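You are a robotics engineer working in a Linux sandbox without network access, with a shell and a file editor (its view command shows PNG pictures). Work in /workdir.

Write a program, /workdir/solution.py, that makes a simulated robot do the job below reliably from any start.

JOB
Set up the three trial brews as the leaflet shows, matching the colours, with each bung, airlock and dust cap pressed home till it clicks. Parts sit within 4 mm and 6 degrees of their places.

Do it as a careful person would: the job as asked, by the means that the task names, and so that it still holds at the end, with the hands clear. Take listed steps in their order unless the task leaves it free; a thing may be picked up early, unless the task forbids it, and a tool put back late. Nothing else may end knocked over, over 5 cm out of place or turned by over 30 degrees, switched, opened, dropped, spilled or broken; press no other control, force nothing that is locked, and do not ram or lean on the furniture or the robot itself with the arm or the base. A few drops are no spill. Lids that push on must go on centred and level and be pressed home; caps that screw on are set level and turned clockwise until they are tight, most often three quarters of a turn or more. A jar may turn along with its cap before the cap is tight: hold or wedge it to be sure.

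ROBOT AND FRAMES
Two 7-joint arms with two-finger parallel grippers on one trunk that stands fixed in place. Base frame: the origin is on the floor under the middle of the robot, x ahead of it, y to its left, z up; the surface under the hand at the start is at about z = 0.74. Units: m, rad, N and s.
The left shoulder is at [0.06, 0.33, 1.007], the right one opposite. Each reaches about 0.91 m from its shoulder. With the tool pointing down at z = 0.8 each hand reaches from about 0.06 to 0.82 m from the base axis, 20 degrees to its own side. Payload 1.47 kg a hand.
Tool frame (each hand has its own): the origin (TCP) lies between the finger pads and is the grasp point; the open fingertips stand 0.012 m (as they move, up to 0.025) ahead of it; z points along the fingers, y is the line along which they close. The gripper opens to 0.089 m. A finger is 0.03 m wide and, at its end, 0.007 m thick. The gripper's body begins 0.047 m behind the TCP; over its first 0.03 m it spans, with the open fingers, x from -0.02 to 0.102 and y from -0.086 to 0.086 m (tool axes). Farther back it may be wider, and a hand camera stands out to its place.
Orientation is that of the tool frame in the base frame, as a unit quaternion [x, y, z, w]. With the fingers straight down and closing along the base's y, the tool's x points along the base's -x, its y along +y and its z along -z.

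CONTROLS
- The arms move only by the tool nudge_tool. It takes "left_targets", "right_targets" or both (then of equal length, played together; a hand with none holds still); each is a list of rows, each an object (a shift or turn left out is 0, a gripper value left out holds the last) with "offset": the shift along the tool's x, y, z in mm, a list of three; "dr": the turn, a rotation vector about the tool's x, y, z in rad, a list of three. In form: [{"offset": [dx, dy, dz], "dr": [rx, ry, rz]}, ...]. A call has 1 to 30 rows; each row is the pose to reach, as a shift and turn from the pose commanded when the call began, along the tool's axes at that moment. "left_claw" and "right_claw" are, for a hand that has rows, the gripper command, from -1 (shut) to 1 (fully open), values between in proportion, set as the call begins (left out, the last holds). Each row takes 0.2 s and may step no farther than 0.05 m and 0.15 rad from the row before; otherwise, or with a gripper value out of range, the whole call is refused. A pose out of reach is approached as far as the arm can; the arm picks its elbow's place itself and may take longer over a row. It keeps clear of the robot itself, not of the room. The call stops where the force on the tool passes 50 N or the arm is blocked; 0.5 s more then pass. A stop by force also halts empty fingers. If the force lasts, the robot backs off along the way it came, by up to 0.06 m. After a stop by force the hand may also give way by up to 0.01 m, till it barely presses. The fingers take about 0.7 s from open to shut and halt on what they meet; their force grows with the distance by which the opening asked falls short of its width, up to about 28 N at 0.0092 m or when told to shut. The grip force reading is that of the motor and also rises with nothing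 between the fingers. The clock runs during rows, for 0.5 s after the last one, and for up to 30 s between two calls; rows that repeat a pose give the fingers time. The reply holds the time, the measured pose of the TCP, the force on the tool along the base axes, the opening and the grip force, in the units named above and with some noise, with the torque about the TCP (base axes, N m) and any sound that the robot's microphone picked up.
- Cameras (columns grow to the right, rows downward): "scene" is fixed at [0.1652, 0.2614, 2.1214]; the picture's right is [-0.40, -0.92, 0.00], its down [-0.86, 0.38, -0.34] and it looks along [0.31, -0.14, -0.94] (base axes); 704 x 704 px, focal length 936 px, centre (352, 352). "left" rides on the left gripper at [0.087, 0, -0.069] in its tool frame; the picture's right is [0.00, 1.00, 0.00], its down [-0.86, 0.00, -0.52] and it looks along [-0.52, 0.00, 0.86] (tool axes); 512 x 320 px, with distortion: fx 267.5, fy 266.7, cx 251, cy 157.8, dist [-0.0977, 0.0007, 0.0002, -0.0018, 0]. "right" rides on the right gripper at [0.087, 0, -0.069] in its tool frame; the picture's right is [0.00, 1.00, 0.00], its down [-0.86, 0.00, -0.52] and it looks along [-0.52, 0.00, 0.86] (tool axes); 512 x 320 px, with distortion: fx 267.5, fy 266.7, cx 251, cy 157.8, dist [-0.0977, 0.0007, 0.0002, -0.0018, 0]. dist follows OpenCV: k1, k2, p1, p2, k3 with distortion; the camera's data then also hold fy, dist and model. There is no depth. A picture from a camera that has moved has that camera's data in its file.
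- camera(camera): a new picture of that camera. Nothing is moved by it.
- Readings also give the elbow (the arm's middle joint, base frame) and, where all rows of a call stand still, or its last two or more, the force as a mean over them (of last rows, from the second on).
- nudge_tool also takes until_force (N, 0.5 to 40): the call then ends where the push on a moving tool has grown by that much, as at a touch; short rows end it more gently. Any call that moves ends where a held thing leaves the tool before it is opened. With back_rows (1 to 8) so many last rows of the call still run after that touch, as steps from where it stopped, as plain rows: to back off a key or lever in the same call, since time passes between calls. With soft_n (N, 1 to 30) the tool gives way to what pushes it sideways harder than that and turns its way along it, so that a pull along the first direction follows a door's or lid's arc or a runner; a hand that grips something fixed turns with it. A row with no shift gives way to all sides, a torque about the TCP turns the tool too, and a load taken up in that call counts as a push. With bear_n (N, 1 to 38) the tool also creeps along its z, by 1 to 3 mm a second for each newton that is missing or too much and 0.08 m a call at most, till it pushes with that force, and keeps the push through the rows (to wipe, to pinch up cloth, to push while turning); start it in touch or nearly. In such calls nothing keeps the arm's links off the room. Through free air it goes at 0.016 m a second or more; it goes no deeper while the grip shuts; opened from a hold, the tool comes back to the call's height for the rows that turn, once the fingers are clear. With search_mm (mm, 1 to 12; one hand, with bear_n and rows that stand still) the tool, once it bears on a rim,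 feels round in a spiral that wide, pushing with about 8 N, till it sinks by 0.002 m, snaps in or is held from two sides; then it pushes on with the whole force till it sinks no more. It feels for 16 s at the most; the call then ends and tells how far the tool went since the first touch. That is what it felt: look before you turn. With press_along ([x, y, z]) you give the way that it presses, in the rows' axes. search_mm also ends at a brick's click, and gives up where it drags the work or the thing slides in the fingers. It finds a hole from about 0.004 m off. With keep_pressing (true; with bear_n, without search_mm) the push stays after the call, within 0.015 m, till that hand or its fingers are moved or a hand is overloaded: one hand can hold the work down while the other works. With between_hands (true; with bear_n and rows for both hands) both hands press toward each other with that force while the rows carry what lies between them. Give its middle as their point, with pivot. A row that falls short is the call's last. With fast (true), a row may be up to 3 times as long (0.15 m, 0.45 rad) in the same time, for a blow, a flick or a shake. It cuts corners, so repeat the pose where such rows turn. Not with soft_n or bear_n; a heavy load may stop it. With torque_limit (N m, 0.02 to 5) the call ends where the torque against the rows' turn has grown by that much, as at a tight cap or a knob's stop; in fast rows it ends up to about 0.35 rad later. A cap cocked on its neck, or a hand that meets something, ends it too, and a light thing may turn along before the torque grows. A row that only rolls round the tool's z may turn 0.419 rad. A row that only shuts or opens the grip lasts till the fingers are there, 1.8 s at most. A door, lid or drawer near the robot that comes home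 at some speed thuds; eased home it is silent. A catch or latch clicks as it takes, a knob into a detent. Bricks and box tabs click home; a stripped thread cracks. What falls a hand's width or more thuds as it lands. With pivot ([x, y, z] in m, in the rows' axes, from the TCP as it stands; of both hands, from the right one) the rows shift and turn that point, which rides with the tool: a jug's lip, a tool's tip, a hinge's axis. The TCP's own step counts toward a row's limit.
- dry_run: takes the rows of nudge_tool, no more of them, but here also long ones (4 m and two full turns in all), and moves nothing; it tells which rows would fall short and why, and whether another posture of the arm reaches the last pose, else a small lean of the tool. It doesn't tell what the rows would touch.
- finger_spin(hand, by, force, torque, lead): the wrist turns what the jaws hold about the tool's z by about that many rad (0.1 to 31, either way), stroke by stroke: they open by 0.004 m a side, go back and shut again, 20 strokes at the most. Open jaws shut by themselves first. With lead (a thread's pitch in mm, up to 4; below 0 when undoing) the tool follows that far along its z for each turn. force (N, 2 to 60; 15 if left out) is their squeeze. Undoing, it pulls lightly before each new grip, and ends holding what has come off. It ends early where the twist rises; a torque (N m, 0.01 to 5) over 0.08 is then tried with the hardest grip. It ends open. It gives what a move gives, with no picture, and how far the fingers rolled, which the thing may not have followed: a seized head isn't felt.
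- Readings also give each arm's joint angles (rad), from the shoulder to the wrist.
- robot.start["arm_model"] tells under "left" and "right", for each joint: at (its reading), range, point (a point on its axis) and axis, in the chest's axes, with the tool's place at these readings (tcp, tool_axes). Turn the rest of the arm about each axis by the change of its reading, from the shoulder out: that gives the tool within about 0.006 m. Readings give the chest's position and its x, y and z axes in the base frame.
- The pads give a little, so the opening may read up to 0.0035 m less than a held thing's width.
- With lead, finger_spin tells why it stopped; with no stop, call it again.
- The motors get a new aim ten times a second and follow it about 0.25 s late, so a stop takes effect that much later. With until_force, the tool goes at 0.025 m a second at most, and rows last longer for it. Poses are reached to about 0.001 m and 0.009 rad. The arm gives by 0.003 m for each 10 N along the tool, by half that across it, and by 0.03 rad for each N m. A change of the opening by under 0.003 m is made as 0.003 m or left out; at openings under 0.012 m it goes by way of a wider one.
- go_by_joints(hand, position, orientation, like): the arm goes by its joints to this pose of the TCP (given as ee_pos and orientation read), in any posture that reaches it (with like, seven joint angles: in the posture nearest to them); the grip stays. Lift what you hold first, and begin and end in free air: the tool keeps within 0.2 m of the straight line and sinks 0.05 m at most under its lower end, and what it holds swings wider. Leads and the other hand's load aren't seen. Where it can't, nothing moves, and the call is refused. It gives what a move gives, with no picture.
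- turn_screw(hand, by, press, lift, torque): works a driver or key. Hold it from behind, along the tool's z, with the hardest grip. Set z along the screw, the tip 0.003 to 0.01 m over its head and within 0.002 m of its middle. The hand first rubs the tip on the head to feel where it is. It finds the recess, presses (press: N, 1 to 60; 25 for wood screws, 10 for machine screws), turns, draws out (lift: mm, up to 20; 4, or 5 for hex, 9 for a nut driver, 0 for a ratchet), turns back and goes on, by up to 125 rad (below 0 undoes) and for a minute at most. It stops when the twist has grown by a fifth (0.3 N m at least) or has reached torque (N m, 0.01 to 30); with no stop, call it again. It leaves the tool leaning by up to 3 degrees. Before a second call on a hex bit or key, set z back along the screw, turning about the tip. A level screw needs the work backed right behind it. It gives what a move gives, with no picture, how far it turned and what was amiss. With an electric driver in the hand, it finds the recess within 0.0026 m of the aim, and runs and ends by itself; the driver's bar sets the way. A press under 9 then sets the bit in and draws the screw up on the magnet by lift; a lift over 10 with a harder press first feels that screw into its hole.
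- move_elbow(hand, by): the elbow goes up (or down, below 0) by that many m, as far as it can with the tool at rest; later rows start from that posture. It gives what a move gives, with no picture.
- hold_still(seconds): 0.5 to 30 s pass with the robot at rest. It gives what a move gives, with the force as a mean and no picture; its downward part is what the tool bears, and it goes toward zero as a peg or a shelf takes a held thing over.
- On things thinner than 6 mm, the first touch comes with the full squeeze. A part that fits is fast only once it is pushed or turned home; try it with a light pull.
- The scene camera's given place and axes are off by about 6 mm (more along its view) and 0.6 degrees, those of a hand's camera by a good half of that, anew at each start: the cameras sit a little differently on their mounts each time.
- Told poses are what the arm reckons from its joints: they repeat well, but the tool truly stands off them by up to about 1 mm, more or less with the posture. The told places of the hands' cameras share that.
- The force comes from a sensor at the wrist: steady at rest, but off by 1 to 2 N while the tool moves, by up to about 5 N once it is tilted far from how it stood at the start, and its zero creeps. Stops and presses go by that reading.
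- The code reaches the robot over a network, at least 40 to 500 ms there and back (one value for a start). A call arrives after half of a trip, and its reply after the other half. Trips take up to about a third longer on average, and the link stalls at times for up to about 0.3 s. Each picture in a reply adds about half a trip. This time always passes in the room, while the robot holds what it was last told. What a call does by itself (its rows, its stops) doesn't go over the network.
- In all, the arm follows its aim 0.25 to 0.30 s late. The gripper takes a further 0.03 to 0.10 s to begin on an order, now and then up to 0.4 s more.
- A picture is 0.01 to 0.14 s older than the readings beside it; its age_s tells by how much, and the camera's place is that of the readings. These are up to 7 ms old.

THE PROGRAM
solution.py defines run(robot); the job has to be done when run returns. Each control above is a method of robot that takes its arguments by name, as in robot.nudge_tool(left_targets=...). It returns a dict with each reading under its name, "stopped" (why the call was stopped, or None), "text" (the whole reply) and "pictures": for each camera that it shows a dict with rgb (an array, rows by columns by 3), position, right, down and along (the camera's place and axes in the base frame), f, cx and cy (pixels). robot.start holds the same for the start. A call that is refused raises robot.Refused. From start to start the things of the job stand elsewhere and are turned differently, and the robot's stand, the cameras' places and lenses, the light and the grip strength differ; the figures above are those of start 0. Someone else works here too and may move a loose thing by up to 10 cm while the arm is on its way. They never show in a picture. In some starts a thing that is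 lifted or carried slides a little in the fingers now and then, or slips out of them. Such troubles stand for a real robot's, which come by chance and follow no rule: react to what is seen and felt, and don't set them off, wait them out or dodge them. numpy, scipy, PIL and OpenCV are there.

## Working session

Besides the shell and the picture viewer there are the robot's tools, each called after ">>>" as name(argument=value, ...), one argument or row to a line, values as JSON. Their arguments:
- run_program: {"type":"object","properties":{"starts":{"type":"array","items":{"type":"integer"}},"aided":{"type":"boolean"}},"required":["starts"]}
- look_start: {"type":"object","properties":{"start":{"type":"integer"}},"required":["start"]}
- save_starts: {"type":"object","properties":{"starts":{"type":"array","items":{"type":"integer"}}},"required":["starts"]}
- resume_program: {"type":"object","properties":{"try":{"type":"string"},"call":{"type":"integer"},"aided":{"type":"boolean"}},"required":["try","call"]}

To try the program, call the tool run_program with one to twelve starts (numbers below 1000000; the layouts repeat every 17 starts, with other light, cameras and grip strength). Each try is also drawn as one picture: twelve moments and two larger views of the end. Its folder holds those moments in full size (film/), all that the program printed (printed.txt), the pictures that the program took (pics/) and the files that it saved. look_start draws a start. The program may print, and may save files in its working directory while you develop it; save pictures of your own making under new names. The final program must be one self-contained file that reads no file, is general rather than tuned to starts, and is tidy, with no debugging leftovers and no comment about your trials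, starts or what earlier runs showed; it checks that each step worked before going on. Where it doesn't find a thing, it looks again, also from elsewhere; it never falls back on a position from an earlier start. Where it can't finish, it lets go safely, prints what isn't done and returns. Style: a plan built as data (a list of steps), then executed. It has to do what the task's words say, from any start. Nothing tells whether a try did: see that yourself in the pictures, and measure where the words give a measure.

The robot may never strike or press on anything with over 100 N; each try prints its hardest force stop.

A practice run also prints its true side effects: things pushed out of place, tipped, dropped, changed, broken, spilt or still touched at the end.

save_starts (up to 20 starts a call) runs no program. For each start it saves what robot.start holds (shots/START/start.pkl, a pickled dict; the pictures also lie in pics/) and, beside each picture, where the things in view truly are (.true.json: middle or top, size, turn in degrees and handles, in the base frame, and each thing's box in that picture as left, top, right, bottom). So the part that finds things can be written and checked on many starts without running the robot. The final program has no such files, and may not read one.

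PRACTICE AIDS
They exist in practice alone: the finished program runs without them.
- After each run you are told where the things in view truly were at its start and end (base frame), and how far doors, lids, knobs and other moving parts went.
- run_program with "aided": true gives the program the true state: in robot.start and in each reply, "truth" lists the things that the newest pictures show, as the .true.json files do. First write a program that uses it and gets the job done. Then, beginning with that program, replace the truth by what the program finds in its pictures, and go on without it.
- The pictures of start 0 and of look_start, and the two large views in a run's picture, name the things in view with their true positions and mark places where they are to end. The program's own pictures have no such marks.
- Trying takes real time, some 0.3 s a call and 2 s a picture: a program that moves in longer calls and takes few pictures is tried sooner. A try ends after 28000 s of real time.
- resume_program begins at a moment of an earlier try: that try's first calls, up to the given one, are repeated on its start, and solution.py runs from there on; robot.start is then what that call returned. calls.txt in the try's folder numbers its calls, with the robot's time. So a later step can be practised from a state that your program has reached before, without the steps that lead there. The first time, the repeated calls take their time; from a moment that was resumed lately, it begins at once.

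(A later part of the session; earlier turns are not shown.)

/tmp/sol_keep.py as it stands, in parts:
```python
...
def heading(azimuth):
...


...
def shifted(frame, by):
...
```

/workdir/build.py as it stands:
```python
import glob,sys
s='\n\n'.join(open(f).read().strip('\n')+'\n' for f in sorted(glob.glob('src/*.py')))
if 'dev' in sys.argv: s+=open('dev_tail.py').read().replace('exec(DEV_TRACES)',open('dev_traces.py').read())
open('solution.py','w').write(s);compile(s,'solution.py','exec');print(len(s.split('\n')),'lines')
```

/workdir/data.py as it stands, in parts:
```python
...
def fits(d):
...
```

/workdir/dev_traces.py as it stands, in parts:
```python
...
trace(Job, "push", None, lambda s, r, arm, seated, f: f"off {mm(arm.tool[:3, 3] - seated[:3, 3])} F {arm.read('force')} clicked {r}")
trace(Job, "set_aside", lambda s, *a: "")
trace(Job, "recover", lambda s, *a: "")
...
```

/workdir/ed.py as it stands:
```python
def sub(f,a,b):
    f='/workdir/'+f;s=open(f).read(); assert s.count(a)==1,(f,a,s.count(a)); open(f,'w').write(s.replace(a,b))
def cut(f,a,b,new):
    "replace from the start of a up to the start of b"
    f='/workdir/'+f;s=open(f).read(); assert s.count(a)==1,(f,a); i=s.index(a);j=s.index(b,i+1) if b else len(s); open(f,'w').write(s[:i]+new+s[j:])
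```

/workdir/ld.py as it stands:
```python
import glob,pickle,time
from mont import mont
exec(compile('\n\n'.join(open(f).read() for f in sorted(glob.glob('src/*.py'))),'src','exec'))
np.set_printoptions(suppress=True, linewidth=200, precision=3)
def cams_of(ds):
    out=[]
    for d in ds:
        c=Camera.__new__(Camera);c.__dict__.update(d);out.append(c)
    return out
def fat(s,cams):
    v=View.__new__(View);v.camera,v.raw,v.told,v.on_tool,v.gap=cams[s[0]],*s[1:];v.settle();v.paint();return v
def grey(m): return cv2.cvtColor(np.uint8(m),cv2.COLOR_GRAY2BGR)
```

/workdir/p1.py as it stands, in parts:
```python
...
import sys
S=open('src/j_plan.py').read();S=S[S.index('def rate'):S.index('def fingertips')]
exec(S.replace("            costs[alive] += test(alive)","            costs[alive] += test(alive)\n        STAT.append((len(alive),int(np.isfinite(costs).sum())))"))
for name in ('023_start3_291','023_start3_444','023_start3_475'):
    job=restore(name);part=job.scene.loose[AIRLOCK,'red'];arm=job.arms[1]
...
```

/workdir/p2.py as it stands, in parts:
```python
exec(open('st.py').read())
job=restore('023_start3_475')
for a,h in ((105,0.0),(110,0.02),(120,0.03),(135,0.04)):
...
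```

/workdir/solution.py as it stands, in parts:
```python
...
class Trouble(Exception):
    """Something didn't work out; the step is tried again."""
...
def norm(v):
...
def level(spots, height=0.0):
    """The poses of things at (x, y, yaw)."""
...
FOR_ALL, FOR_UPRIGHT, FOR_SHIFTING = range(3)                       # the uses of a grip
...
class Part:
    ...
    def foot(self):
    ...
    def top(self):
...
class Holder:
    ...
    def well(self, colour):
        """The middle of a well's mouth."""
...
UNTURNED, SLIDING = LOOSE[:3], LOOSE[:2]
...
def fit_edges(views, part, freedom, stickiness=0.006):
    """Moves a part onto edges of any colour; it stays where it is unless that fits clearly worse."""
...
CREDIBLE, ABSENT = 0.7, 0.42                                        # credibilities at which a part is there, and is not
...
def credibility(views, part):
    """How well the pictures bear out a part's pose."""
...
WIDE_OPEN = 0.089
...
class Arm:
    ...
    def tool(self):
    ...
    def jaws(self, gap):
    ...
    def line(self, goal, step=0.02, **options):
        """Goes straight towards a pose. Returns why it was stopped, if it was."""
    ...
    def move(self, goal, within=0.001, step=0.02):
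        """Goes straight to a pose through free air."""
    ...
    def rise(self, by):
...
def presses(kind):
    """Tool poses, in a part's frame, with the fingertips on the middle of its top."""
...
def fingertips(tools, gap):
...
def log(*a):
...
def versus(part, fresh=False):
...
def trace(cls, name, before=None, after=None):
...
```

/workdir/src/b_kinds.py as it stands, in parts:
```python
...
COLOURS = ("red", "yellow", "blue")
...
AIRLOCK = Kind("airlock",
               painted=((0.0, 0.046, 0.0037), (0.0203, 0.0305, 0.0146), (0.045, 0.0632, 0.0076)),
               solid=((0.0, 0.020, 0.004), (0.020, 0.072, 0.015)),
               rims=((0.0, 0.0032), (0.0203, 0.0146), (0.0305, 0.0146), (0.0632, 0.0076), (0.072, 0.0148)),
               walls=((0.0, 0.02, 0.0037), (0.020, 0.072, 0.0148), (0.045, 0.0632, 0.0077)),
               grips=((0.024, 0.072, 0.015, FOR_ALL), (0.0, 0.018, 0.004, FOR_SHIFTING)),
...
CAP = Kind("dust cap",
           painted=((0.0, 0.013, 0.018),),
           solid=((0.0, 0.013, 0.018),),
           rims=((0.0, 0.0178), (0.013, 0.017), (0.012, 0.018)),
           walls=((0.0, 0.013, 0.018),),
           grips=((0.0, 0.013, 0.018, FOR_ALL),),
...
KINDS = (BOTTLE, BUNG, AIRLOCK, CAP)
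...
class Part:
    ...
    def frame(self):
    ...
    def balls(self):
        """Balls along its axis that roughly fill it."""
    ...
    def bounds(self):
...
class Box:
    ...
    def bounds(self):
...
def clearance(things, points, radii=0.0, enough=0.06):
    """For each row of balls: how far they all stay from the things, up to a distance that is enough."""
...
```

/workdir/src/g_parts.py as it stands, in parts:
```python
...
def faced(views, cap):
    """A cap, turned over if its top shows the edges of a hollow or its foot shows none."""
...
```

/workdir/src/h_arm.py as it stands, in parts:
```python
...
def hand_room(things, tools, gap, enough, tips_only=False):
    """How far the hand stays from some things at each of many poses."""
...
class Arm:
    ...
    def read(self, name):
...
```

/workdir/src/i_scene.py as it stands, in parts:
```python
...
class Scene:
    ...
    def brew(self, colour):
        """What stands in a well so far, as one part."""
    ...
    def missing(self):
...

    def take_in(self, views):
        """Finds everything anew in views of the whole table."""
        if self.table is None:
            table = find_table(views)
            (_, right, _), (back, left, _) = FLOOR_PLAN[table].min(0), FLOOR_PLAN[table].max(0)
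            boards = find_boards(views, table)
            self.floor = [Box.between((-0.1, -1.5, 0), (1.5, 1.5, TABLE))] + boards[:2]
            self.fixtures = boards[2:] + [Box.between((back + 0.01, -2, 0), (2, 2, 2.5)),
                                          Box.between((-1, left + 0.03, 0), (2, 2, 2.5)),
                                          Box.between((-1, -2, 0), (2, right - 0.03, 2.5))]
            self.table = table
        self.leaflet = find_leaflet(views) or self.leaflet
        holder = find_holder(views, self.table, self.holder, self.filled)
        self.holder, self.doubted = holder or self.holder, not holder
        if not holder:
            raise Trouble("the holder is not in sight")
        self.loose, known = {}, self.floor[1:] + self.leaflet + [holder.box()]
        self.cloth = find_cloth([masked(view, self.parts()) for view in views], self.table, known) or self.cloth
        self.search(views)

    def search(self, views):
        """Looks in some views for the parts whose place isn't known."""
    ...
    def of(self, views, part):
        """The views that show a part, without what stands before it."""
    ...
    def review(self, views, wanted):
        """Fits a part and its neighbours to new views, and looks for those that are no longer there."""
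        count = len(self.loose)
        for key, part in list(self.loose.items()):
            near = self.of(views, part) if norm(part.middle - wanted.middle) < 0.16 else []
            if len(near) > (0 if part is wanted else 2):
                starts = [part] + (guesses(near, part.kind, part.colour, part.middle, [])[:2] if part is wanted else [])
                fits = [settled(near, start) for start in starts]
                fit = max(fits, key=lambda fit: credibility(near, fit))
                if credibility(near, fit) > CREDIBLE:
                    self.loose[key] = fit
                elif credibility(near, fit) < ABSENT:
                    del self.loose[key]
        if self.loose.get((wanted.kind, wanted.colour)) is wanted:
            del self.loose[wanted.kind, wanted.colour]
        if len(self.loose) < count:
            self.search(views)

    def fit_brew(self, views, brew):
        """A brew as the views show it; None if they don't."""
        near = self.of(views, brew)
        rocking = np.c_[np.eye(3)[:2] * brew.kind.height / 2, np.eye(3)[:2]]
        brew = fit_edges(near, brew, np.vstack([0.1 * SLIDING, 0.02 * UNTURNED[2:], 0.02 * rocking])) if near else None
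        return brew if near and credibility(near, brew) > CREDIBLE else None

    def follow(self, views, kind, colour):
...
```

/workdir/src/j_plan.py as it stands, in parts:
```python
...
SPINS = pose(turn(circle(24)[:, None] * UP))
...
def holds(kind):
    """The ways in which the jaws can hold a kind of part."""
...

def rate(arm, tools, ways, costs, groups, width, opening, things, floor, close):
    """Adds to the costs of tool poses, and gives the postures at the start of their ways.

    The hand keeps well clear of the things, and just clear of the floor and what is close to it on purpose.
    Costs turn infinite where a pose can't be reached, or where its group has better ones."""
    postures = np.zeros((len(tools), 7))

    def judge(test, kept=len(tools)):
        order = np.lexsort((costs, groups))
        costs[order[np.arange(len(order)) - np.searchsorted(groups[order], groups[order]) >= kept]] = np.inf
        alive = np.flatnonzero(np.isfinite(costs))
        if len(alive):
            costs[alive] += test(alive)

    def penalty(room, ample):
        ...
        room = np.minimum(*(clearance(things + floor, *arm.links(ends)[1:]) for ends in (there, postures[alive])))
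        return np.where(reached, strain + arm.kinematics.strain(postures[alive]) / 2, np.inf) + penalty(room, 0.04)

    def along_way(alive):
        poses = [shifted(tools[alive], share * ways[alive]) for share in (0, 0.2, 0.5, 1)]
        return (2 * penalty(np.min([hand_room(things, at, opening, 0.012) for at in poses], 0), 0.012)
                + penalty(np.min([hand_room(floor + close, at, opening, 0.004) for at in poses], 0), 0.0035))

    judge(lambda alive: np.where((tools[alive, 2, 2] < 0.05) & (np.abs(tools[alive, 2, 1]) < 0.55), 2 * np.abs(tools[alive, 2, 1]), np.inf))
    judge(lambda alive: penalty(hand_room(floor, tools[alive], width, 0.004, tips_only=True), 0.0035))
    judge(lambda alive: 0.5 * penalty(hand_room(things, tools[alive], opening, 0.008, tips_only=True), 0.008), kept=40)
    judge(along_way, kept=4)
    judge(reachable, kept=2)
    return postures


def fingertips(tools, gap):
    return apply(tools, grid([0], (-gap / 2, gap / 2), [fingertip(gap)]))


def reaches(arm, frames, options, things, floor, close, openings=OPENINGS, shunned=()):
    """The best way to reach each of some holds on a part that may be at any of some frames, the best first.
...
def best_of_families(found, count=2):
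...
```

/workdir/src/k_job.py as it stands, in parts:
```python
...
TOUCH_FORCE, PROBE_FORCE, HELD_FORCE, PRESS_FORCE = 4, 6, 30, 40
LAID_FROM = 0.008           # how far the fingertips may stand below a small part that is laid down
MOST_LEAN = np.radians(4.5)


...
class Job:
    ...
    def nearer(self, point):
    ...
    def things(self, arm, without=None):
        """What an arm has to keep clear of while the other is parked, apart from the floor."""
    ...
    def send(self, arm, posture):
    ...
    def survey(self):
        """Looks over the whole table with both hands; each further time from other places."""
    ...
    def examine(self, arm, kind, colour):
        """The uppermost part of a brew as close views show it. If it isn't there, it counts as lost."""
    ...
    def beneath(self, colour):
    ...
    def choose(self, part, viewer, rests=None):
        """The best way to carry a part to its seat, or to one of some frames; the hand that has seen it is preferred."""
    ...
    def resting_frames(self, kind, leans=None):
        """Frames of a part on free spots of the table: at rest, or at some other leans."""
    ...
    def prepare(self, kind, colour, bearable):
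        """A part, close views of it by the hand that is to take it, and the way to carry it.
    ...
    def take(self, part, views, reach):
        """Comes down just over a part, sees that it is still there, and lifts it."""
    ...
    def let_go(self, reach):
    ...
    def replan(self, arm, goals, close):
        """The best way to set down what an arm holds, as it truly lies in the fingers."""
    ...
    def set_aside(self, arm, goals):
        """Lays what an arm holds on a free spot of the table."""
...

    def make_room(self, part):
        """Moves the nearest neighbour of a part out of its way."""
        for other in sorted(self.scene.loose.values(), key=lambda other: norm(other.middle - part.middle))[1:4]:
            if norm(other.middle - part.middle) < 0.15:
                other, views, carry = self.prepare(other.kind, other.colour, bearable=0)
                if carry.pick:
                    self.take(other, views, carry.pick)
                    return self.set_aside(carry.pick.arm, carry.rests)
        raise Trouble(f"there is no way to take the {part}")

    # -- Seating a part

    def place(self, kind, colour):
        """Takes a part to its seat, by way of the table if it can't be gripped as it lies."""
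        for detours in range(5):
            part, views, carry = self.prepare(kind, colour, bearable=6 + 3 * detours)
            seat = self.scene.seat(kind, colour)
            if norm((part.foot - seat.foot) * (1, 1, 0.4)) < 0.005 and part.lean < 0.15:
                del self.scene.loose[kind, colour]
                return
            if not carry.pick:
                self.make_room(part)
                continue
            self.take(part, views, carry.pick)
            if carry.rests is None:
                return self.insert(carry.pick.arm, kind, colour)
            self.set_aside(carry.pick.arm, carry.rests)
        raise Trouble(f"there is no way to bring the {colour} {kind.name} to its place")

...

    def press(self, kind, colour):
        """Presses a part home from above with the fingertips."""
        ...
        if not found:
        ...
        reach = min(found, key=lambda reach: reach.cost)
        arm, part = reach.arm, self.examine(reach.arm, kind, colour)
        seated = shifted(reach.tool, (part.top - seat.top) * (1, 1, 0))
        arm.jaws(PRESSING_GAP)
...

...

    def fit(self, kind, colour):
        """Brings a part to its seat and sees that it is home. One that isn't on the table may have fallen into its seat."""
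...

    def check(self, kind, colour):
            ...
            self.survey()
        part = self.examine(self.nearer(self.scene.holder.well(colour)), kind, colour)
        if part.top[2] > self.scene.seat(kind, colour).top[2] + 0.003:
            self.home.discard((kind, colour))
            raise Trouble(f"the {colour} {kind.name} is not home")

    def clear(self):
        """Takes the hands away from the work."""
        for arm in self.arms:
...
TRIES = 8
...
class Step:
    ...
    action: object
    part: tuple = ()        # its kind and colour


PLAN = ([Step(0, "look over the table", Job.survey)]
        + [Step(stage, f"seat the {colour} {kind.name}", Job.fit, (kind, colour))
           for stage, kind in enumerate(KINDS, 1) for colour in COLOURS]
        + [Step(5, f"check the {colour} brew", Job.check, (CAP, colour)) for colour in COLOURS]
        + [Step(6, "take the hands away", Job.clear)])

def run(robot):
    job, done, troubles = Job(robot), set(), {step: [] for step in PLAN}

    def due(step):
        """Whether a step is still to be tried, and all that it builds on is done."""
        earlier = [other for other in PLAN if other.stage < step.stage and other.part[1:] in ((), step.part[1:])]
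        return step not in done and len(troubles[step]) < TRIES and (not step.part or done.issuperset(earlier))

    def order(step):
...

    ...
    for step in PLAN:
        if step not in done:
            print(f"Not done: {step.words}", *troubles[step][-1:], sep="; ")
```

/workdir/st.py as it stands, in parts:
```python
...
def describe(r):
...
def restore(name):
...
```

```bash
cd /workdir && python3 - <<'E'
from ed import *
sub('src/i_scene.py','''        if self.loose.get((wanted.kind, wanted.colour)) is wanted:
            del self.loose[wanted.kind, wanted.colour]
        if len(self.loose) < count:
            self.search(views)
''','''        key = wanted.kind, wanted.colour
        if self.loose.get(key) is wanted:
            del self.loose[key]
        if len(self.loose) < count:
            self.search(views)
        if wanted.kind == CAP and key in self.loose:
            self.loose[key] = faced(self.of(views, self.loose[key]), self.loose[key])
''')
E
cat > p3.py <<'E'
exec(open('st.py').read())
import sys
exec(open('src/j_plan.py').read().replace('< 0.55), 2 *',f'< {sys.argv[1]}), 2 *'))
for name in ('023_start3_291','023_start3_444','023_start3_475'):
  for empty in (0,1):
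    job=restore(name);part=job.scene.loose[AIRLOCK,'red'];arm=job.arms[1]
    if empty: job.scene.placed={c:[] for c in COLOURS}
    t=time.time();r=reaches(arm,part.frame@SPINS,holds(AIRLOCK),job.things(arm,without=part),job.scene.floor,[part])
    print(name,empty,round(time.time()-t,1),[describe(x) for x in best_of_families(r,1)[:4]])
E
OMP_NUM_THREADS=1 python3 p3.py 0.55; OMP_NUM_THREADS=1 python3 p3.py 0.8
```

```text
023_start3_291 0 0.8 []
023_start3_291 1 0.2 ["r fam('ends', -1) c4.5(h1.3) lean45 az-1 op88"]
023_start3_444 0 0.2 ['r fam(0.0, 90, 1) c6.4(h0.8) lean30 az-1 op16', 'r fam(0.0, 90, -1) c6.7(h1.0) lean30 az-1 op16']
023_start3_444 1 0.2 ["r fam('ends', -1) c4.2(h1.3) lean45 az-0 op88", 'r fam(0.0, 90, 1) c6.2(h0.8) lean30 az-1 op16', 'r fam(0.0, 90, -1) c6.5(h1.0) lean30 az-1 op16', 'r fam(0.0, 75, 1) c8.0(h1.4) lean34 az-29 op16']
023_start3_475 0 0.3 []
023_start3_475 1 0.3 ["r fam('ends', -1) c2.3(h1.3) lean30 az2 op88", 'r fam(0.0, 75, 1) c4.7(h1.2) lean34 az-26 op16', 'r fam(0.0, 75, -1) c5.0(h1.4) lean34 az-26 op16', "r fam('ends', 1) c5.3(h1.3) lean30 az2 op88"]
023_start3_291 0 0.8 []
023_start3_291 1 0.3 ["r fam('ends', -1) c4.5(h1.3) lean45 az-1 op88"]
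023_start3_444 0 0.3 ['r fam(0.0, 90, 1) c6.4(h0.8) lean30 az-1 op16', 'r fam(0.0, 90, -1) c6.7(h1.0) lean30 az-1 op16']
023_start3_444 1 0.3 ["r fam('ends', -1) c4.2(h1.3) lean45 az-0 op88", 'r fam(0.0, 90, 1) c6.2(h0.8) lean30 az-1 op16', 'r fam(0.0, 90, -1) c6.5(h1.0) lean30 az-1 op16', 'r fam(0.0, 75, 1) c8.0(h1.4) lean34 az-29 op16']
023_start3_475 0 0.4 []
023_start3_475 1 0.3 ["r fam('ends', -1) c2.3(h1.3) lean30 az2 op88", 'r fam(0.0, 75, 1) c4.7(h1.2) lean34 az-26 op16', 'r fam(0.0, 75, -1) c5.0(h1.4) lean34 az-26 op16', "r fam('ends', 1) c5.3(h1.3) lean30 az2 op88"]
```

```bash
cd /workdir && cat > p4.py <<'E'
exec(open('st.py').read())
job=restore('023_start3_475');s=job.scene;arm=job.arms[1];s.placed={c:[] for c in COLOURS};s.loose={}
leaf=s.leaflet[0];f0=leaf.frame.copy();s.fixtures=s.fixtures[1:];s.floor=s.floor[:1]
print([np.round(b.bounds(),2).tolist() for b in s.fixtures])
for touching in (1,0):
 for y in (-0.3,-0.05):
  for x in (0.84,0.87,0.90,0.92,0.94,0.96):
    row=[]
    for az in (90,60,30,0,180):
        part=Part(AIRLOCK,'red',np.array([x,y,0.755]),heading(np.radians(az)))
        leaf.frame=shifted(f0,(0.2,y+0.35,0))
        while touching and clearance([leaf],part.balls()[0][None],part.balls()[1])[0]>0.0005: leaf.frame=shifted(leaf.frame,(-0.001,0,0))
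        r=reaches(arm,part.frame@SPINS,holds(AIRLOCK),job.things(arm,without=part),s.floor,[part])
        row.append(f"{r[0].cost:4.1f} {str(r[0].hold.family[:2]):12s}" if r else ' --              ')
    print(touching,y,x,*row)
E
OMP_NUM_THREADS=1 python3 p4.py
```

```text
[[[1.13, -2.0, 0.0], [2.0, 2.0, 2.5]], [[-1.0, 0.6, 0.0], [2.0, 2.0, 2.5]], [[-1.0, -2.0, 0.0], [2.0, -0.84, 2.5]]]
1 -0.3 0.84  2.8 ('ends', -1)  2.4 (0.0, 90)     2.2 (0.024, 120)  1.6 (0.0, 105)    1.5 (0.024, 60) 
1 -0.3 0.87  3.0 ('ends', -1)  2.3 ('ends', -1)  2.9 (0.024, 135)  2.9 (0.0, 105)    1.5 (0.024, 60) 
1 -0.3 0.9  3.4 ('ends', -1)  3.2 ('ends', -1)  3.2 (0.0, 150)    3.6 (0.0, 120)    2.5 (0.024, 45) 
1 -0.3 0.92  4.1 ('ends', -1)  5.0 ('ends', -1)  3.6 (0.0, 150)    4.5 (0.0, 120)    3.0 (0.024, 45) 
1 -0.3 0.94  --                --                4.3 (0.0, 150)    6.9 (0.0, 150)    3.6 (0.024, 45) 
1 -0.3 0.96  --                --                5.5 (0.0, 150)    7.9 (0.0, 150)    --              
1 -0.05 0.84  3.3 ('ends', -1)  4.7 (0.0, 150)    3.5 (0.0, 120)    3.3 (0.024, 135)  2.7 (0.024, 60) 
1 -0.05 0.87  4.0 ('ends', -1)  4.6 (0.0, 150)    4.3 (0.024, 135)  4.8 (0.0, 120)    2.6 (0.024, 45) 
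1 -0.05 0.9  --                7.5 (0.0, 150)    --                --                --              
1 -0.05 0.92  --                --                --                7.6 (0.0, 150)    --              
1 -0.05 0.94  --                --                --                --                --              
1 -0.05 0.96  --                --                --                --                --              
0 -0.3 0.84  1.4 ('ends', -1)  1.6 ('ends', -1)  2.2 (0.0, 105)    1.6 (0.0, 105)    1.5 (0.024, 60) 
0 -0.3 0.87  2.2 ('ends', -1)  1.9 ('ends', -1)  2.9 (0.024, 135)  2.9 (0.0, 105)    1.5 (0.024, 60) 
0 -0.3 0.9  2.9 ('ends', -1)  2.9 ('ends', -1)  3.2 (0.0, 150)    3.6 (0.0, 120)    2.5 (0.024, 45) 
0 -0.3 0.92  3.6 ('ends', -1)  4.6 ('ends', -1)  3.6 (0.0, 150)    4.5 (0.0, 120)    3.0 (0.024, 45) 
0 -0.3 0.94  --                --                4.3 (0.0, 150)    6.9 (0.0, 150)    3.6 (0.024, 45) 
0 -0.3 0.96  --                --                5.5 (0.0, 150)    7.9 (0.0, 150)    --              
0 -0.05 0.84  3.3 ('ends', -1)  4.6 (0.024, 150)  3.5 (0.0, 120)    3.3 (0.024, 135)  2.7 (0.024, 60) 
0 -0.05 0.87  3.5 ('ends', -1)  4.6 (0.0, 150)    4.5 (0.024, 135)  4.8 (0.0, 120)    2.6 (0.024, 45) 
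0 -0.05 0.9  --                7.5 (0.0, 150)    --                --                --              
0 -0.05 0.92  --                --                --                7.6 (0.0, 150)    --              
0 -0.05 0.94  --                --                --                --                --              
0 -0.05 0.96  --                --                --                --                --              
```

```bash
cd /workdir && (for d in 016_start10 016_start5 016_start4 016_start0 016_start1 019_start2 019_start6 019_start7 019_start11; do OMP_NUM_THREADS=1 python3 snap.py $d 46; done & for d in 023_start3 023_start8 023_start26 020_start12 023_start13 023_start14 023_start32 020_start16; do OMP_NUM_THREADS=1 python3 snap.py $d 46; done; wait) 2>&1 | tail -5; ls v/state*_46.pkl | wc -l
python3 - <<'E'
from ed import *
sub('src/i_scene.py','''    def take_in(self, views):''','''    def later(self, kind):
        """The scene as it will be when the turn of a kind of part has come."""
        scene, earlier = copy.copy(self), KINDS[:KINDS.index(kind)]
        scene.placed = {colour: list(earlier) for colour in COLOURS}
        scene.loose = {key: part for key, part in self.loose.items() if part.kind not in earlier}
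        return scene

    def take_in(self, views):''')
E
cat > p5.py <<'E'
exec(open('st.py').read())
import sys
for f in sorted(glob.glob('v/state*_46.pkl'))[int(sys.argv[1])::2]:
    job=restore(f[8:-4]);out=[];t=time.time()
    for (kind,c),part in job.scene.loose.items():
        later=copy.copy(job);later.scene=job.scene.later(kind)
        cost=later.choose(part,None).cost
        if cost>3:
            d=job.choose(part,None,job.resting_frames(kind))
            out.append(f'   {part} {part.middle} lean {np.degrees(part.lean):.0f} direct {cost:.1f} detour now {d.cost:.1f} {describe(d.pick)}')
    print(f,round(time.time()-t),job.scene.missing(),*out,sep='\n' if 0 else ' ',flush=True) if 0 else print('\n'.join([f'{f} {time.time()-t:.0f}s']+out),flush=True)
E
(OMP_NUM_THREADS=1 python3 p5.py 0 > o0.txt 2>&1 &  OMP_NUM_THREADS=1 python3 p5.py 1 > o1.txt 2>&1; wait); cat o0.txt o1.txt
```

```text
17
v/state_016_start0_46.pkl 17s
   red bung [ 0.761 -0.126  0.754] lean 68 direct 3.7 detour now 1.5 r fam(0.014, 75, 1) c1.3(h0.5) lean16 az20 op46
   yellow bung [ 0.587 -0.123  0.756] lean 91 direct inf detour now 0.9 l fam(0.014, 75, 1) c0.8(h0.5) lean16 az-91 op46
   yellow airlock [ 0.843 -0.195  0.755] lean 89 direct inf detour now 7.2 r fam(0.0, 90, 1) c6.9(h0.8) lean15 az6 op16
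   blue airlock [ 0.694 -0.258  0.765] lean 89 direct 4.6 detour now 1.6 r fam(0.0, 90, 1) c1.4(h0.7) lean1 az70 op24
v/state_016_start1_46.pkl 12s
   yellow airlock [ 0.683 -0.228  0.765] lean 89 direct 4.2 detour now 3.8 r fam(0.024, 90, -1) c3.6(h1.0) lean15 az-98 op46
   blue airlock [ 0.712 -0.325  0.766] lean 87 direct inf detour now 1.3 r fam(0.0, 90, -1) c1.1(h0.9) lean3 az107 op24
v/state_016_start5_46.pkl 18s
   red airlock [ 0.726 -0.333  0.756] lean 89 direct inf detour now 2.6 r fam(0.0, 75, 1) c2.4(h1.2) lean20 az40 op24
   blue airlock [ 0.651 -0.538  0.755] lean 86 direct 4.3 detour now 2.0 r fam(0.0, 75, -1) c1.7(h1.5) lean11 az4 op24
v/state_019_start2_46.pkl 13s
   yellow bottle [0.825 0.213 0.768] lean 89 direct inf detour now 1.8 l fam(0.04, 120, 1) c1.5(h1.3) lean31 az9 op74
   blue airlock [ 0.839 -0.284  0.755] lean 88 direct 5.0 detour now 4.8 r fam(0.024, 75, 1) c4.6(h1.6) lean19 az27 op46
v/state_019_start7_46.pkl 15s
   red airlock [ 0.741 -0.197  0.756] lean 93 direct inf detour now 2.8 r fam('ends', 1) c2.7(h1.3) lean45 az5 op88
v/state_020_start16_46.pkl 19s
   red bung [ 0.498 -0.365  0.754] lean 180 direct inf detour now 3.6 l fam(0.014, 120, -1) c3.5(h2.0) lean60 az-60 op46
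   yellow bung [ 0.497 -0.082  0.754] lean 69 direct inf detour now 1.3 l fam(0.014, 75, -1) c1.2(h0.7) lean6 az160 op46
   blue airlock [ 0.792 -0.269  0.755] lean 88 direct inf detour now 3.6 r fam('ends', -1) c3.5(h1.0) lean15 az-10 op88
v/state_023_start14_46.pkl 16s
   yellow bottle [0.745 0.189 0.769] lean 90 direct inf detour now 1.4 l fam(0.04, 105, 1) c1.3(h0.7) lean15 az-91 op74
   red airlock [ 0.832 -0.137  0.759] lean 70 direct 4.9 detour now 2.9 r fam(0.024, 105, 1) c2.6(h0.8) lean35 az-14 op46
   yellow airlock [ 0.85  -0.216  0.755] lean 93 direct inf detour now 4.4 r fam(0.0, 90, 1) c4.2(h0.8) lean30 az-5 op16
v/state_023_start32_46.pkl 13s
   blue airlock [ 0.721 -0.401  0.755] lean 91 direct inf detour now 3.0 r fam('ends', -1) c2.9(h1.0) lean15 az0 op88
v/state_023_start8_46.pkl 15s
   yellow bung [ 0.52  -0.179  0.754] lean 180 direct inf detour now 3.3 r fam(0.001, 150, 1) c2.4(h2.2) lean30 az-165 op37
   yellow airlock [ 0.839 -0.223  0.755] lean 94 direct inf detour now inf None
   yellow dust cap [ 0.66  -0.358  0.752] lean 0 direct inf detour now 1.5 r fam(0.0, 0, 1) c1.3(h0.9) lean0 az0 op52
   blue airlock [ 0.838 -0.308  0.755] lean 92 direct 6.8 detour now 3.0 r fam(0.0, 90, 1) c2.7(h0.8) lean15 az-10 op24
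v/state_016_start10_46.pkl 17s
   blue airlock [ 0.772 -0.479  0.756] lean 87 direct inf detour now 6.7 r fam(0.0, 60, 1) c6.5(h1.2) lean31 az63 op16
v/state_016_start4_46.pkl 14s
v/state_019_start11_46.pkl 17s
   yellow bung [ 0.42  -0.518  0.754] lean 180 direct inf detour now 3.7 r fam(0.001, 150, 1) c2.4(h2.2) lean30 az180 op37
   yellow airlock [ 0.617 -0.498  0.766] lean 89 direct inf detour now 1.9 r fam(0.0, 75, 1) c1.6(h0.9) lean14 az-85 op24
v/state_019_start6_46.pkl 14s
v/state_020_start12_46.pkl 14s
   blue bottle [0.351 0.413 0.768] lean 90 direct 3.1 detour now 1.7 l fam(0.04, 120, -1) c1.6(h1.5) lean30 az-179 op74
v/state_023_start13_46.pkl 14s
   yellow airlock [ 0.668 -0.282  0.766] lean 90 direct 3.6 detour now 2.7 r fam('ends', -1) c2.5(h1.3) lean15 az173 op88
v/state_023_start26_46.pkl 16s
   red airlock [ 0.819 -0.267  0.756] lean 92 direct inf detour now 1.8 r fam('ends', 1) c1.7(h1.3) lean30 az6 op88
   blue airlock [ 0.816 -0.429  0.757] lean 89 direct inf detour now 1.7 r fam('ends', -1) c1.6(h1.0) lean30 az-0 op88
v/state_023_start3_46.pkl 14s
   red airlock [ 0.897 -0.273  0.756] lean 91 direct inf detour now 4.2 r fam('ends', -1) c4.1(h1.3) lean45 az-2 op88
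   blue airlock [ 0.769 -0.5    0.757] lean 77 direct 3.2 detour now 2.3 r fam(0.024, 105, 1) c2.0(h0.8) lean28 az54 op46
```

```bash
cd /workdir && python3 - <<'E'
from ed import *
J='src/k_job.py'
sub(J,"MOST_LEAN = np.radians(4.5)\n","EASY, BEARABLE = 4.5, 6     # costs of carrying a part\n")
sub(J,"bearable=6 + 3 * detours","bearable=BEARABLE + 3 * detours")
cut(J,"    def make_room(self, part):","    # -- Seating a part",'''    def shift(self, kind, colour):
        """Moves a part to a free spot. Tells whether there was a way."""
        part, views, carry = self.prepare(kind, colour, bearable=0)
        if carry.pick:
            self.take(part, views, carry.pick)
            self.set_aside(carry.pick.arm, carry.rests)
        return carry.pick is not None

    def make_room(self, part):
        """Moves the nearest neighbour of a part out of its way."""
        for other in sorted(self.scene.loose.values(), key=lambda other: norm(other.middle - part.middle))[1:4]:
            if norm(other.middle - part.middle) < 0.15 and self.shift(other.kind, other.colour):
                return
        raise Trouble(f"there is no way to take the {part}")

    def urgent(self, part):
        """Whether a part beyond the holder can't go straight to its seat in its turn, and is as easy to move now as then."""
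        later = copy.copy(self)
        later.scene = self.scene.later(part.kind)
        if part.middle[0] < self.scene.holder.frame[0, 3] or later.choose(part, None).cost < EASY:
            return False
        rests = self.resting_frames(part.kind)
        return self.choose(part, None, rests).cost < later.choose(part, None, rests).cost + 1

''')
cut(J,"    def press(self, kind, colour):","        arm, part = reach.arm, self.examine(reach.arm",'''    def reach_top(self, colour, frames, options, spare):
        """The best way for either hand to reach the top of a brew."""
        found = [reach for arm in self.arms
                 for reach in reaches(arm, frames, options, self.things(arm, without=self.scene.brew(colour)),
                                      self.scene.floor, [], openings=((spare, 0.0),))]
        if not found:
            raise Trouble(f"there is no way to reach the {colour} brew")
        return min(found, key=lambda reach: reach.cost)

    def straighten(self, cap):
        """Brings the cap of a brew that leans back over its well, by closing the jaws round it there."""
        seat = self.scene.seat(CAP, cap.colour)
        azimuth = np.arctan2(*(cap.middle - seat.middle)[1::-1])
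        frames = level([(*seat.foot[:2], azimuth + side * np.pi / 2) for side in (-1, 1)], seat.foot[2])
        reach = self.reach_top(cap.colour, frames, [hold for hold in holds(CAP) if hold.use == FOR_ALL], WIDE_OPEN)
        reach.arm.jaws(reach.opening)
        self.send(reach.arm, reach.posture)
        if not reach.arm.line(reach.tool, until_force=TOUCH_FORCE):
            reach.arm.jaws(reach.hold.width + 0.002)
        self.let_go(reach)

    def press(self, kind, colour):
        """Presses a part home from above with the fingertips."""
        seat = self.scene.seat(kind, colour)
        reach = self.reach_top(colour, seat.frame @ SPINS, presses(kind), 0.0)
''')
sub(J,'''    def fit(self, kind, colour):''','''    def fetch(self):
        """Brings parts that the brews may shut in to free spots; twice over, as one may be in the way of another."""
        if self.scene.doubted:
            self.survey()
        for _, kind, colour in itertools.product(range(2), KINDS[1:], COLOURS):
            if (kind, colour) in self.scene.loose and self.urgent(self.scene.loose[kind, colour]):
                self.shift(kind, colour)

    def fit(self, kind, colour):''')
sub(J,'''        part = self.examine(self.nearer(self.scene.holder.well(colour)), kind, colour)
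        if part.top[2] > self.scene.seat(kind, colour).top[2] + 0.003:
''','''        part = self.examine(self.nearer(self.scene.holder.well(colour)), kind, colour)
        off = part.top - self.scene.seat(kind, colour).top
        if norm(off[:2]) > 0.007:
            self.straighten(part)
            raise Trouble(f"the {colour} brew leans")
        if off[2] > 0.003:
''')
sub(J,'''    part: tuple = ()        # its kind and colour
''','''    part: tuple = ()        # its kind and colour
    needed: bool = True
''')
cut(J,'PLAN = ([Step(0','def run(robot)','''PLAN = ([Step(0, "look over the table", Job.survey),
         Step(1, "bring far parts within easy reach", Job.fetch, needed=False)]
        + [Step(stage, f"seat the {colour} {kind.name}", Job.fit, (kind, colour))
           for stage, kind in enumerate(KINDS, 2) for colour in COLOURS]
        + [Step(6, f"check the {colour} brew", Job.check, (CAP, colour)) for colour in COLOURS]
        + [Step(7, "take the hands away", Job.clear)])


''')
sub(J,'''        earlier = [other for other in PLAN if other.stage < step.stage and other.part[1:] in ((), step.part[1:])]
        return step not in done and len(troubles[step]) < TRIES and (not step.part or done.issuperset(earlier))
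''','''        earlier = [other for other in PLAN if other.needed and other.stage < step.stage and other.part[1:] in ((), step.part[1:])]
        return step not in done and len(troubles[step]) < TRIES and (step is PLAN[-1] or done.issuperset(earlier))
''')
sub(J,"        if step not in done:\n","        if step.needed and step not in done:\n")
sub('src/i_scene.py','''        brew = fit_edges(near, brew, np.vstack([0.1 * SLIDING, 0.02 * UNTURNED[2:], 0.02 * rocking])) if near else None
        return brew if near and credibility(near, brew) > CREDIBLE else None
''','''        fits = [fit_edges(near, brew, np.vstack([0.1 * SLIDING, 0.02 * UNTURNED[2:], lean * rocking]))
                for lean in (0.02, 0.08) if near]
        scores = [credibility(near, fit) - penalty for fit, penalty in zip(fits, (0, 0.12))]
        return fits[np.argmax(scores)] if max(scores, default=0) > CREDIBLE else None
''')
open('dev_traces.py','a').write('')
sub('dev_traces.py','trace(Job, "set_aside"','trace(Job, "shift", lambda s, k, c: f"{c} {k.name}")\ntrace(Job, "straighten", lambda s, p: versus(p))\ntrace(Job, "set_aside"')
E
cat > exp5_tail.py <<'E'

def knock(job):
    for colour, az in zip(COLOURS, (0, 1, 2)):
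        with contextlib.suppress(Trouble):
            seat = job.scene.seat(CAP, colour)
            reach = job.reach_top(colour, seat.frame @ SPINS, [h for h in holds(CAP) if h.use == FOR_ALL and h.family[1] == 0], 0.02)
            arm = reach.arm; arm.jaws(reach.opening); job.send(arm, reach.posture); arm.move(reach.tool)
            arm.line(shifted(reach.tool, reach.tool[:3, 1] * (0.03 + 0.006 * az)), step=0.004, until_force=6)
            arm.rise(reach.way)
            log("KNOCKED", colour)
PLAN.append(Step(5.5, "knock", knock))
PLAN.sort(key=lambda s: s.stage)
E
python3 build.py dev && cat exp5_tail.py >> solution.py
```

```text
2266 lines
```

>>> run_program(
  starts=[3,4],
  aided=true,
)

```text
start 3: the program ran to its end; ended at 966 s after 673 calls; force stops 0; side effects: none; picture: runs/025_start3/film.png
truly, at the start (base frame, m): bottle holder middle [0.674, -0.069, 0.76], turned -96.0 degrees; trial bottle middle [0.7, 0.326, 0.817], turned 81.0 degrees; trial bottle middle [0.69, 0.09, 0.801], turned 174.0 degrees; trial bottle middle [0.625, 0.239, 0.817], turned -14.0 degrees; bored bung middle [0.591, -0.447, 0.755], turned -98.0 degrees; airlock middle [0.899, -0.271, 0.754], turned -179.0 degrees; dust cap middle [0.709, -0.345, 0.756], turned -136.0 degrees; bored bung middle [0.62, -0.292, 0.764], turned 134.0 degrees; airlock middle [0.803, -0.36, 0.788], turned -90.0 degrees; dust cap middle [0.73, -0.416, 0.756], turned -24.0 degrees; bored bung middle [0.664, -0.403, 0.764], turned -85.0 degrees; airlock middle [0.769, -0.498, 0.758], turned -32.0 degrees; dust cap middle [0.733, -0.267, 0.756], turned -113.0 degrees
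truly, at the end (base frame, m): bottle holder middle [0.675, -0.069, 0.76], turned -96.0 degrees; trial bottle middle [0.685, 0.021, 0.821], turned 51.0 degrees; trial bottle middle [0.675, -0.068, 0.821], turned 168.0 degrees; trial bottle middle [0.665, -0.158, 0.821], turned 18.0 degrees; bored bung middle [0.685, 0.021, 0.889], turned 24.0 degrees; airlock middle [0.685, 0.021, 0.919], turned 78.0 degrees; dust cap middle [0.685, 0.021, 0.954], turned -135.0 degrees; bored bung middle [0.675, -0.069, 0.889], turned 154.0 degrees; airlock middle [0.675, -0.069, 0.919], turned -57.0 degrees; dust cap middle [0.675, -0.069, 0.954], turned 24.0 degrees; bored bung middle [0.665, -0.158, 0.889], turned -83.0 degrees; airlock middle [0.665, -0.159, 0.919], turned -51.0 degrees; dust cap middle [0.666, -0.16, 0.954], turned -113.0 degrees

start 4: the program ran to its end; ended at 783 s after 601 calls; force stops 0; side effects: none; picture: runs/025_start4/film.png
truly, at the start (base frame, m): bottle holder middle [0.521, 0.057, 0.76], turned -7.0 degrees; trial bottle middle [0.593, 0.579, 0.769], turned 1.0 degrees; trial bottle middle [0.554, 0.303, 0.817], turned 102.0 degrees; trial bottle middle [0.616, 0.404, 0.817], turned -19.0 degrees; bored bung middle [0.458, -0.219, 0.764], turned -122.0 degrees; airlock middle [0.679, -0.173, 0.788], turned -118.0 degrees; dust cap middle [0.585, -0.216, 0.756], turned 19.0 degrees; bored bung middle [0.546, -0.103, 0.764], turned -118.0 degrees; airlock middle [0.646, -0.237, 0.788], turned -118.0 degrees; dust cap middle [0.548, -0.281, 0.756], turned -21.0 degrees; bored bung middle [0.47, -0.144, 0.754], turned -165.0 degrees; airlock middle [0.707, -0.335, 0.755], turned 144.0 degrees; dust cap middle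 [0.641, -0.103, 0.754], turned -102.0 degrees; airlock board middle [0.579, -0.202, 0.756], turned -118.0 degrees; bottle board middle [0.565, 0.39, 0.745], turned -90.0 degrees; gingham napkin middle [0.576, -0.518, 0.761], its own corners [[0.541, -0.467, 0.74], [0.487, -0.539, 0.74], [0.686, -0.616, 0.74], [0.647, -0.449, 0.74]], 32% lying open
truly, at the end (base frame, m): bottle holder middle [0.52, 0.057, 0.76], turned -6.0 degrees; trial bottle middle [0.43, 0.068, 0.821], turned -7.0 degrees; trial bottle middle [0.52, 0.058, 0.821], turned 48.0 degrees; trial bottle middle [0.61, 0.047, 0.821], turned -47.0 degrees; bored bung middle [0.431, 0.067, 0.889], turned -109.0 degrees; airlock middle [0.431, 0.067, 0.919], turned -102.0 degrees; dust cap middle [0.431, 0.066, 0.954], turned 78.0 degrees; bored bung middle [0.52, 0.057, 0.889], turned -121.0 degrees; airlock middle [0.521, 0.056, 0.92], turned -76.0 degrees; dust cap middle [0.521, 0.055, 0.954], turned 38.0 degrees; bored bung middle [0.61, 0.047, 0.89], turned 79.0 degrees; airlock middle [0.609, 0.046, 0.92], turned 152.0 degrees; dust cap middle [0.609, 0.044, 0.954], turned -105.0 degrees
```

```bash
cd /workdir; python3 sm.py 025 | cut -c1-200; for s in 3 4; do echo == $s; sed -n '/KNOCKED/,$p' runs/025_start$s/log.txt | cut -c1-200; done; sed -n 1,22p runs/025_start3/log.txt | cut -c1-200
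```

```text
== runs/025_start3 [' 673   965 END cpu 99 MB 289'] surveys 1 detours 1 presses 0 probes 12
     206   341  TROUBLE in replan : there is no way to set down the red bung
     662   950  TROUBLE in check : the blue brew leans
== runs/025_start4 [' 601   783 END cpu 95 MB 308'] surveys 1 detours 0 presses 0 probes 17
== 3
 616   877 KNOCKED yellow
 621   886 KNOCKED blue
 621   886 check red
 633   904  = fit_brew red bottle at [0.684, 0.02, 0.821] lean 0.2 az 36 | ERR [-1.2, -1.2, 0.5] tilt 0 cred 0.93
 633   904  = examine red dust cap at [0.684, 0.02, 0.953] lean 1.7 az 168 | ERR [-0.7, -1.5, -0.9] tilt 0
 633   904 check yellow
 646   924  = fit_brew yellow bottle at [0.674, -0.069, 0.822] lean 0.2 az 87 | ERR [-0.8, -1.4, 0.6] tilt 0 cred 1.03
 646   924  = examine yellow dust cap at [0.675, -0.07, 0.955] lean 1.0 az 26 | ERR [-0.2, -0.8, 1.3] tilt 1
 646   924 check blue
 656   938  = fit_brew blue bottle at [0.669, -0.166, 0.822] lean 5.0 az -52 | ERR [-0.3, -2.0, -2.3] tilt 7 cred 0.75
 656   938  = examine blue dust cap at [0.679, -0.18, 0.956] lean 9.5 az -65 | ERR [-0.9, 0.3, 1.5] tilt 9
 656   938  straighten blue dust cap at [0.679, -0.18, 0.956] lean 9.5 az -65 | ERR [-0.9, 0.3, 1.5] tilt 9
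 662   950  TROUBLE in check : the blue brew leans
 662   950 recover 
 662   950 check blue
 672   961  = fit_brew blue bottle at [0.664, -0.159, 0.822] lean 0.1 az -165 | ERR [-0.6, -0.7, 0.5] tilt 0 cred 0.98
 672   961  = examine blue dust cap at [0.665, -0.16, 0.955] lean 1.8 az -121 | ERR [-1.1, -0.2, 1.3] tilt 2
 673   965 END cpu 99 MB 289
== 4
 557   727 KNOCKED red
 562   735 KNOCKED yellow
 568   746 KNOCKED blue
 568   746 check red
 579   758  = fit_brew red bottle at [0.431, 0.066, 0.822] lean 0.2 az 119 | ERR [1.4, -1.6, 0.5] tilt 0 cred 1.18
 579   758  = examine red dust cap at [0.431, 0.065, 0.954] lean 2.2 az -47 | ERR [0.4, -0.8, -0.1] tilt 2
 579   758 check yellow
 590   768  = fit_brew yellow bottle at [0.521, 0.056, 0.821] lean 0.2 az 108 | ERR [0.7, -2.1, 0.5] tilt 0 cred 1.16
 590   768  = examine yellow dust cap at [0.521, 0.055, 0.954] lean 2.1 az -83 | ERR [0.4, -0.3, -0.2] tilt 2
 590   768 check blue
 600   780  = fit_brew blue bottle at [0.611, 0.046, 0.822] lean 0.2 az 87 | ERR [1.0, -1.1, 0.5] tilt 0 cred 0.98
 600   780  = examine blue dust cap at [0.609, 0.043, 0.954] lean 2.9 az -143 | ERR [0.1, -0.8, 0.3] tilt 3
 601   783 END cpu 95 MB 308
   0     0 survey 
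  39    60 = survey missing [] cam [[1.2, 1.3, 4.0, 1.9, 0.2, 4.3], [1.0, 1.8, -1.9, 0.5, -2.2, -0.7]]
  39    60 shift red airlock
  51   108  = prepare red airlock at [0.898, -0.273, 0.755] lean 90.7 az 91 | ERR [-1.2, -1.6, 0.8] tilt 90 cred 1.32 DETOUR 3.4 r fam('ends', -1) c4.3(h1.3) lean45 az0 op88
  62   123  = look_past red airlock at [0.898, -0.273, 0.83] lean 90.7 az 91 | ERR [-0.6, -0.9, 0.9] tilt 90 in hand [-7.1, 0.5, 12.9] [-0. -1. -0.] gap 0.072
  62   123  = take gap 0.0720 in hand [-7.1, 0.5, 12.9] [-0. -1. -0.]
  62   123  set_aside 
  62   123   = replan r fam() c0.2(h0.0) lean0 az26 op89
  66   132 place yellow bottle
  76   158  = prepare yellow bottle at [0.689, 0.09, 0.801] lean 54.9 az -87 | ERR [-0.9, -0.5, -0.3] tilt 55 cred 1.48  -0.0 l fam(0.04, 60, 1) c0.5(h0.3) lean5 az-87 op74
  88   174  = look_past yellow bottle at [0.688, 0.089, 0.876] lean 55.0 az -88 | ERR [-0.5, -1.1, 1.2] tilt 55 in hand [-3.0, 0.9, 5.8] [ 0.869 -0.    -0.495] gap 0.0576
  88   174  = take gap 0.0576 in hand [-3.0, 0.9, 5.8] [ 0.869 -0.    -0.495]
  88   174  = replan l fam() c0.4(h0.0) lean60 az-90 op75
  92   179  = look_past yellow bottle at [0.764, 0.009, 0.897] lean 0.8 az 77 | ERR [-1.2, -0.4, 0.7] tilt 0 in hand [-2.5, 1.3, 6.6] [ 0.862 -0.    -0.507] gap 0.0576
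  96   184  = look_past yellow bottle at [0.583, 0.048, 0.861] lean 1.1 az 94 | ERR [-0.5, -0.1, 0.3] tilt 0 in hand [-2.4, 1.1, 6.8] [ 0.86 -0.   -0.51] gap 0.0576
 100   192  = probe 24.6 off [0.4, 0.5] F [0.3, 0.5, -4.0]
 102   195 place red bottle
 112   211  = prepare red bottle at [0.7, 0.325, 0.818] lean 0.0 az 0 | ERR [-0.3, -0.8, 0.5] tilt 0 cred 1.16  -0.7 l fam(0.116, 15, 1) c0.1(h0.0) lean15 az30 op48
 123   226  = look_past red bottle at [0.7, 0.324, 0.893] lean 0.1 az -108 | ERR [-0.6, -1.7, -0.3] tilt 1 in hand [-15.0, 0.5, 68.1] [ 0.257 -0.    -0.966] gap 0.0314
 123   226  = take gap 0.0314 in hand [-15.0, 0.5, 68.1] [ 0.257 -0.    -0.966]
 123   226  = replan l fam() c0.1(h0.0) lean15 az-0 op48
 127   232  = look_past red bottle at [0.564, -0.01, 0.862] lean 0.7 az 175 | ERR [-0.5, -0.7, -0.2] tilt 1 in hand [-14.3, 0.7, 68.2] [ 0.244 -0.    -0.97 ] gap 0.0314
```

```bash
cd /workdir && grep -B3 -A8 "no way to set down" runs/025_start3/log.txt | cut -c1-220; OMP_NUM_THREADS=1 python3 snap.py 025_start3 207; cat > p6.py <<'E'
exec(open('st.py').read())
S=open('src/j_plan.py').read();S=S[S.index('def rate'):S.index('def fingertips')]
exec(S.replace("            costs[alive] += test(alive)","            costs[alive] += test(alive)\n        STAT.append((len(alive),int(np.isfinite(costs).sum())))"))
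for name in ('023_start8_253','025_start3_207'):
    job=restore(name);arm=[a for a in job.arms if a.held][0];h=arm.held;STAT=[]
    print(name,arm.hand,h,h.middle,h.axis,arm.gap)
    try: print(describe(job.replan(arm,job.scene.seat(h.kind,h.colour).frame@SPINS,job.beneath(h.colour))))
    except Trouble as e: print(e)
    print(np.array(STAT).reshape(-1,10))
    T=job.scene.seat(h.kind,h.colour).frame@SPINS@np.linalg.inv(h.frame)
    print(T[0,:3,2],hand_room(job.beneath(h.colour),T[:1],0.046,0.01))
E
OMP_NUM_THREADS=1 python3 p6.py
```

```text
 202   337  = look_past red bung at [0.619, -0.014, 0.895] lean 10.2 az -29 | ERR [1.9, 0.4, 3.2] tilt 9 in hand [18.3, -0.2, 16.4] [-0.995  0.     0.099] gap 0.025
 206   341  = look_past red bung at [0.679, 0.091, 0.895] lean 10.2 az -29 | ERR [1.3, -0.3, 3.0] tilt 9 in hand [18.3, -0.2, 16.4] [-0.995  0.     0.099] gap 0.025
 206   341  = fit_brew red bottle at [0.684, 0.021, 0.823] lean 0.9 az -8 | ERR [-0.7, 0.5, 2.3] tilt 0 cred 1.29
 206   341  TROUBLE in replan : there is no way to set down the red bung
 206   341 recover 
 206   341  set_aside 
 206   341   = replan r fam() c0.3(h0.0) lean6 az-150 op46
 211   355 place red bung
 220   364  = prepare red bung at [0.436, -0.409, 0.756] lean 90.0 az -150 | ERR [-0.3, -0.3, 1.4] tilt 90 cred 1.62  0.9 r fam(0.014, 90, -1) c1.3(h1.0) lean0 az30 op46
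 231   378  = look_past red bung at [0.436, -0.41, 0.831] lean 89.9 az -150 | ERR [0.3, -0.6, 2.4] tilt 90 in hand [19.1, -0.0, 13.9] [-1.    -0.     0.005] gap 0.0243
 231   378  = take gap 0.0243 in hand [19.1, -0.0, 13.9] [-1.    -0.     0.005]
 231   378  = replan r fam() c0.5(h0.0) lean90 az-30 op45
023_start8_253 right blue bung [0.016 0.    0.016] [-0.998 -0.     0.057] 0.0244
there is no way to set down the blue bung
[[24  0  0  0  0  0  0  0  0  0]
 [24  0  0  0  0  0  0  0  0  0]
 [24  0  0  0  0  0  0  0  0  0]
 [24  0  0  0  0  0  0  0  0  0]]
[-0.     0.998  0.057] [0.006]
025_start3_207 right red bung [ 0.018 -0.     0.016] [-0.995  0.     0.099] 0.025
there is no way to set down the red bung
[[24  0  0  0  0  0  0  0  0  0]
 [24  0  0  0  0  0  0  0  0  0]
 [24  0  0  0  0  0  0  0  0  0]
 [24  0  0  0  0  0  0  0  0  0]]
[-0.     0.995  0.099] [0.007]
```

```bash
cd /workdir && python3 - <<'E'
from ed import *
sub('src/j_plan.py',"(tools[alive, 2, 2] < 0.05)","(tools[alive, 2, 2] < 0.24)")
E
python3 build.py dev
```

```text
2266 lines
```

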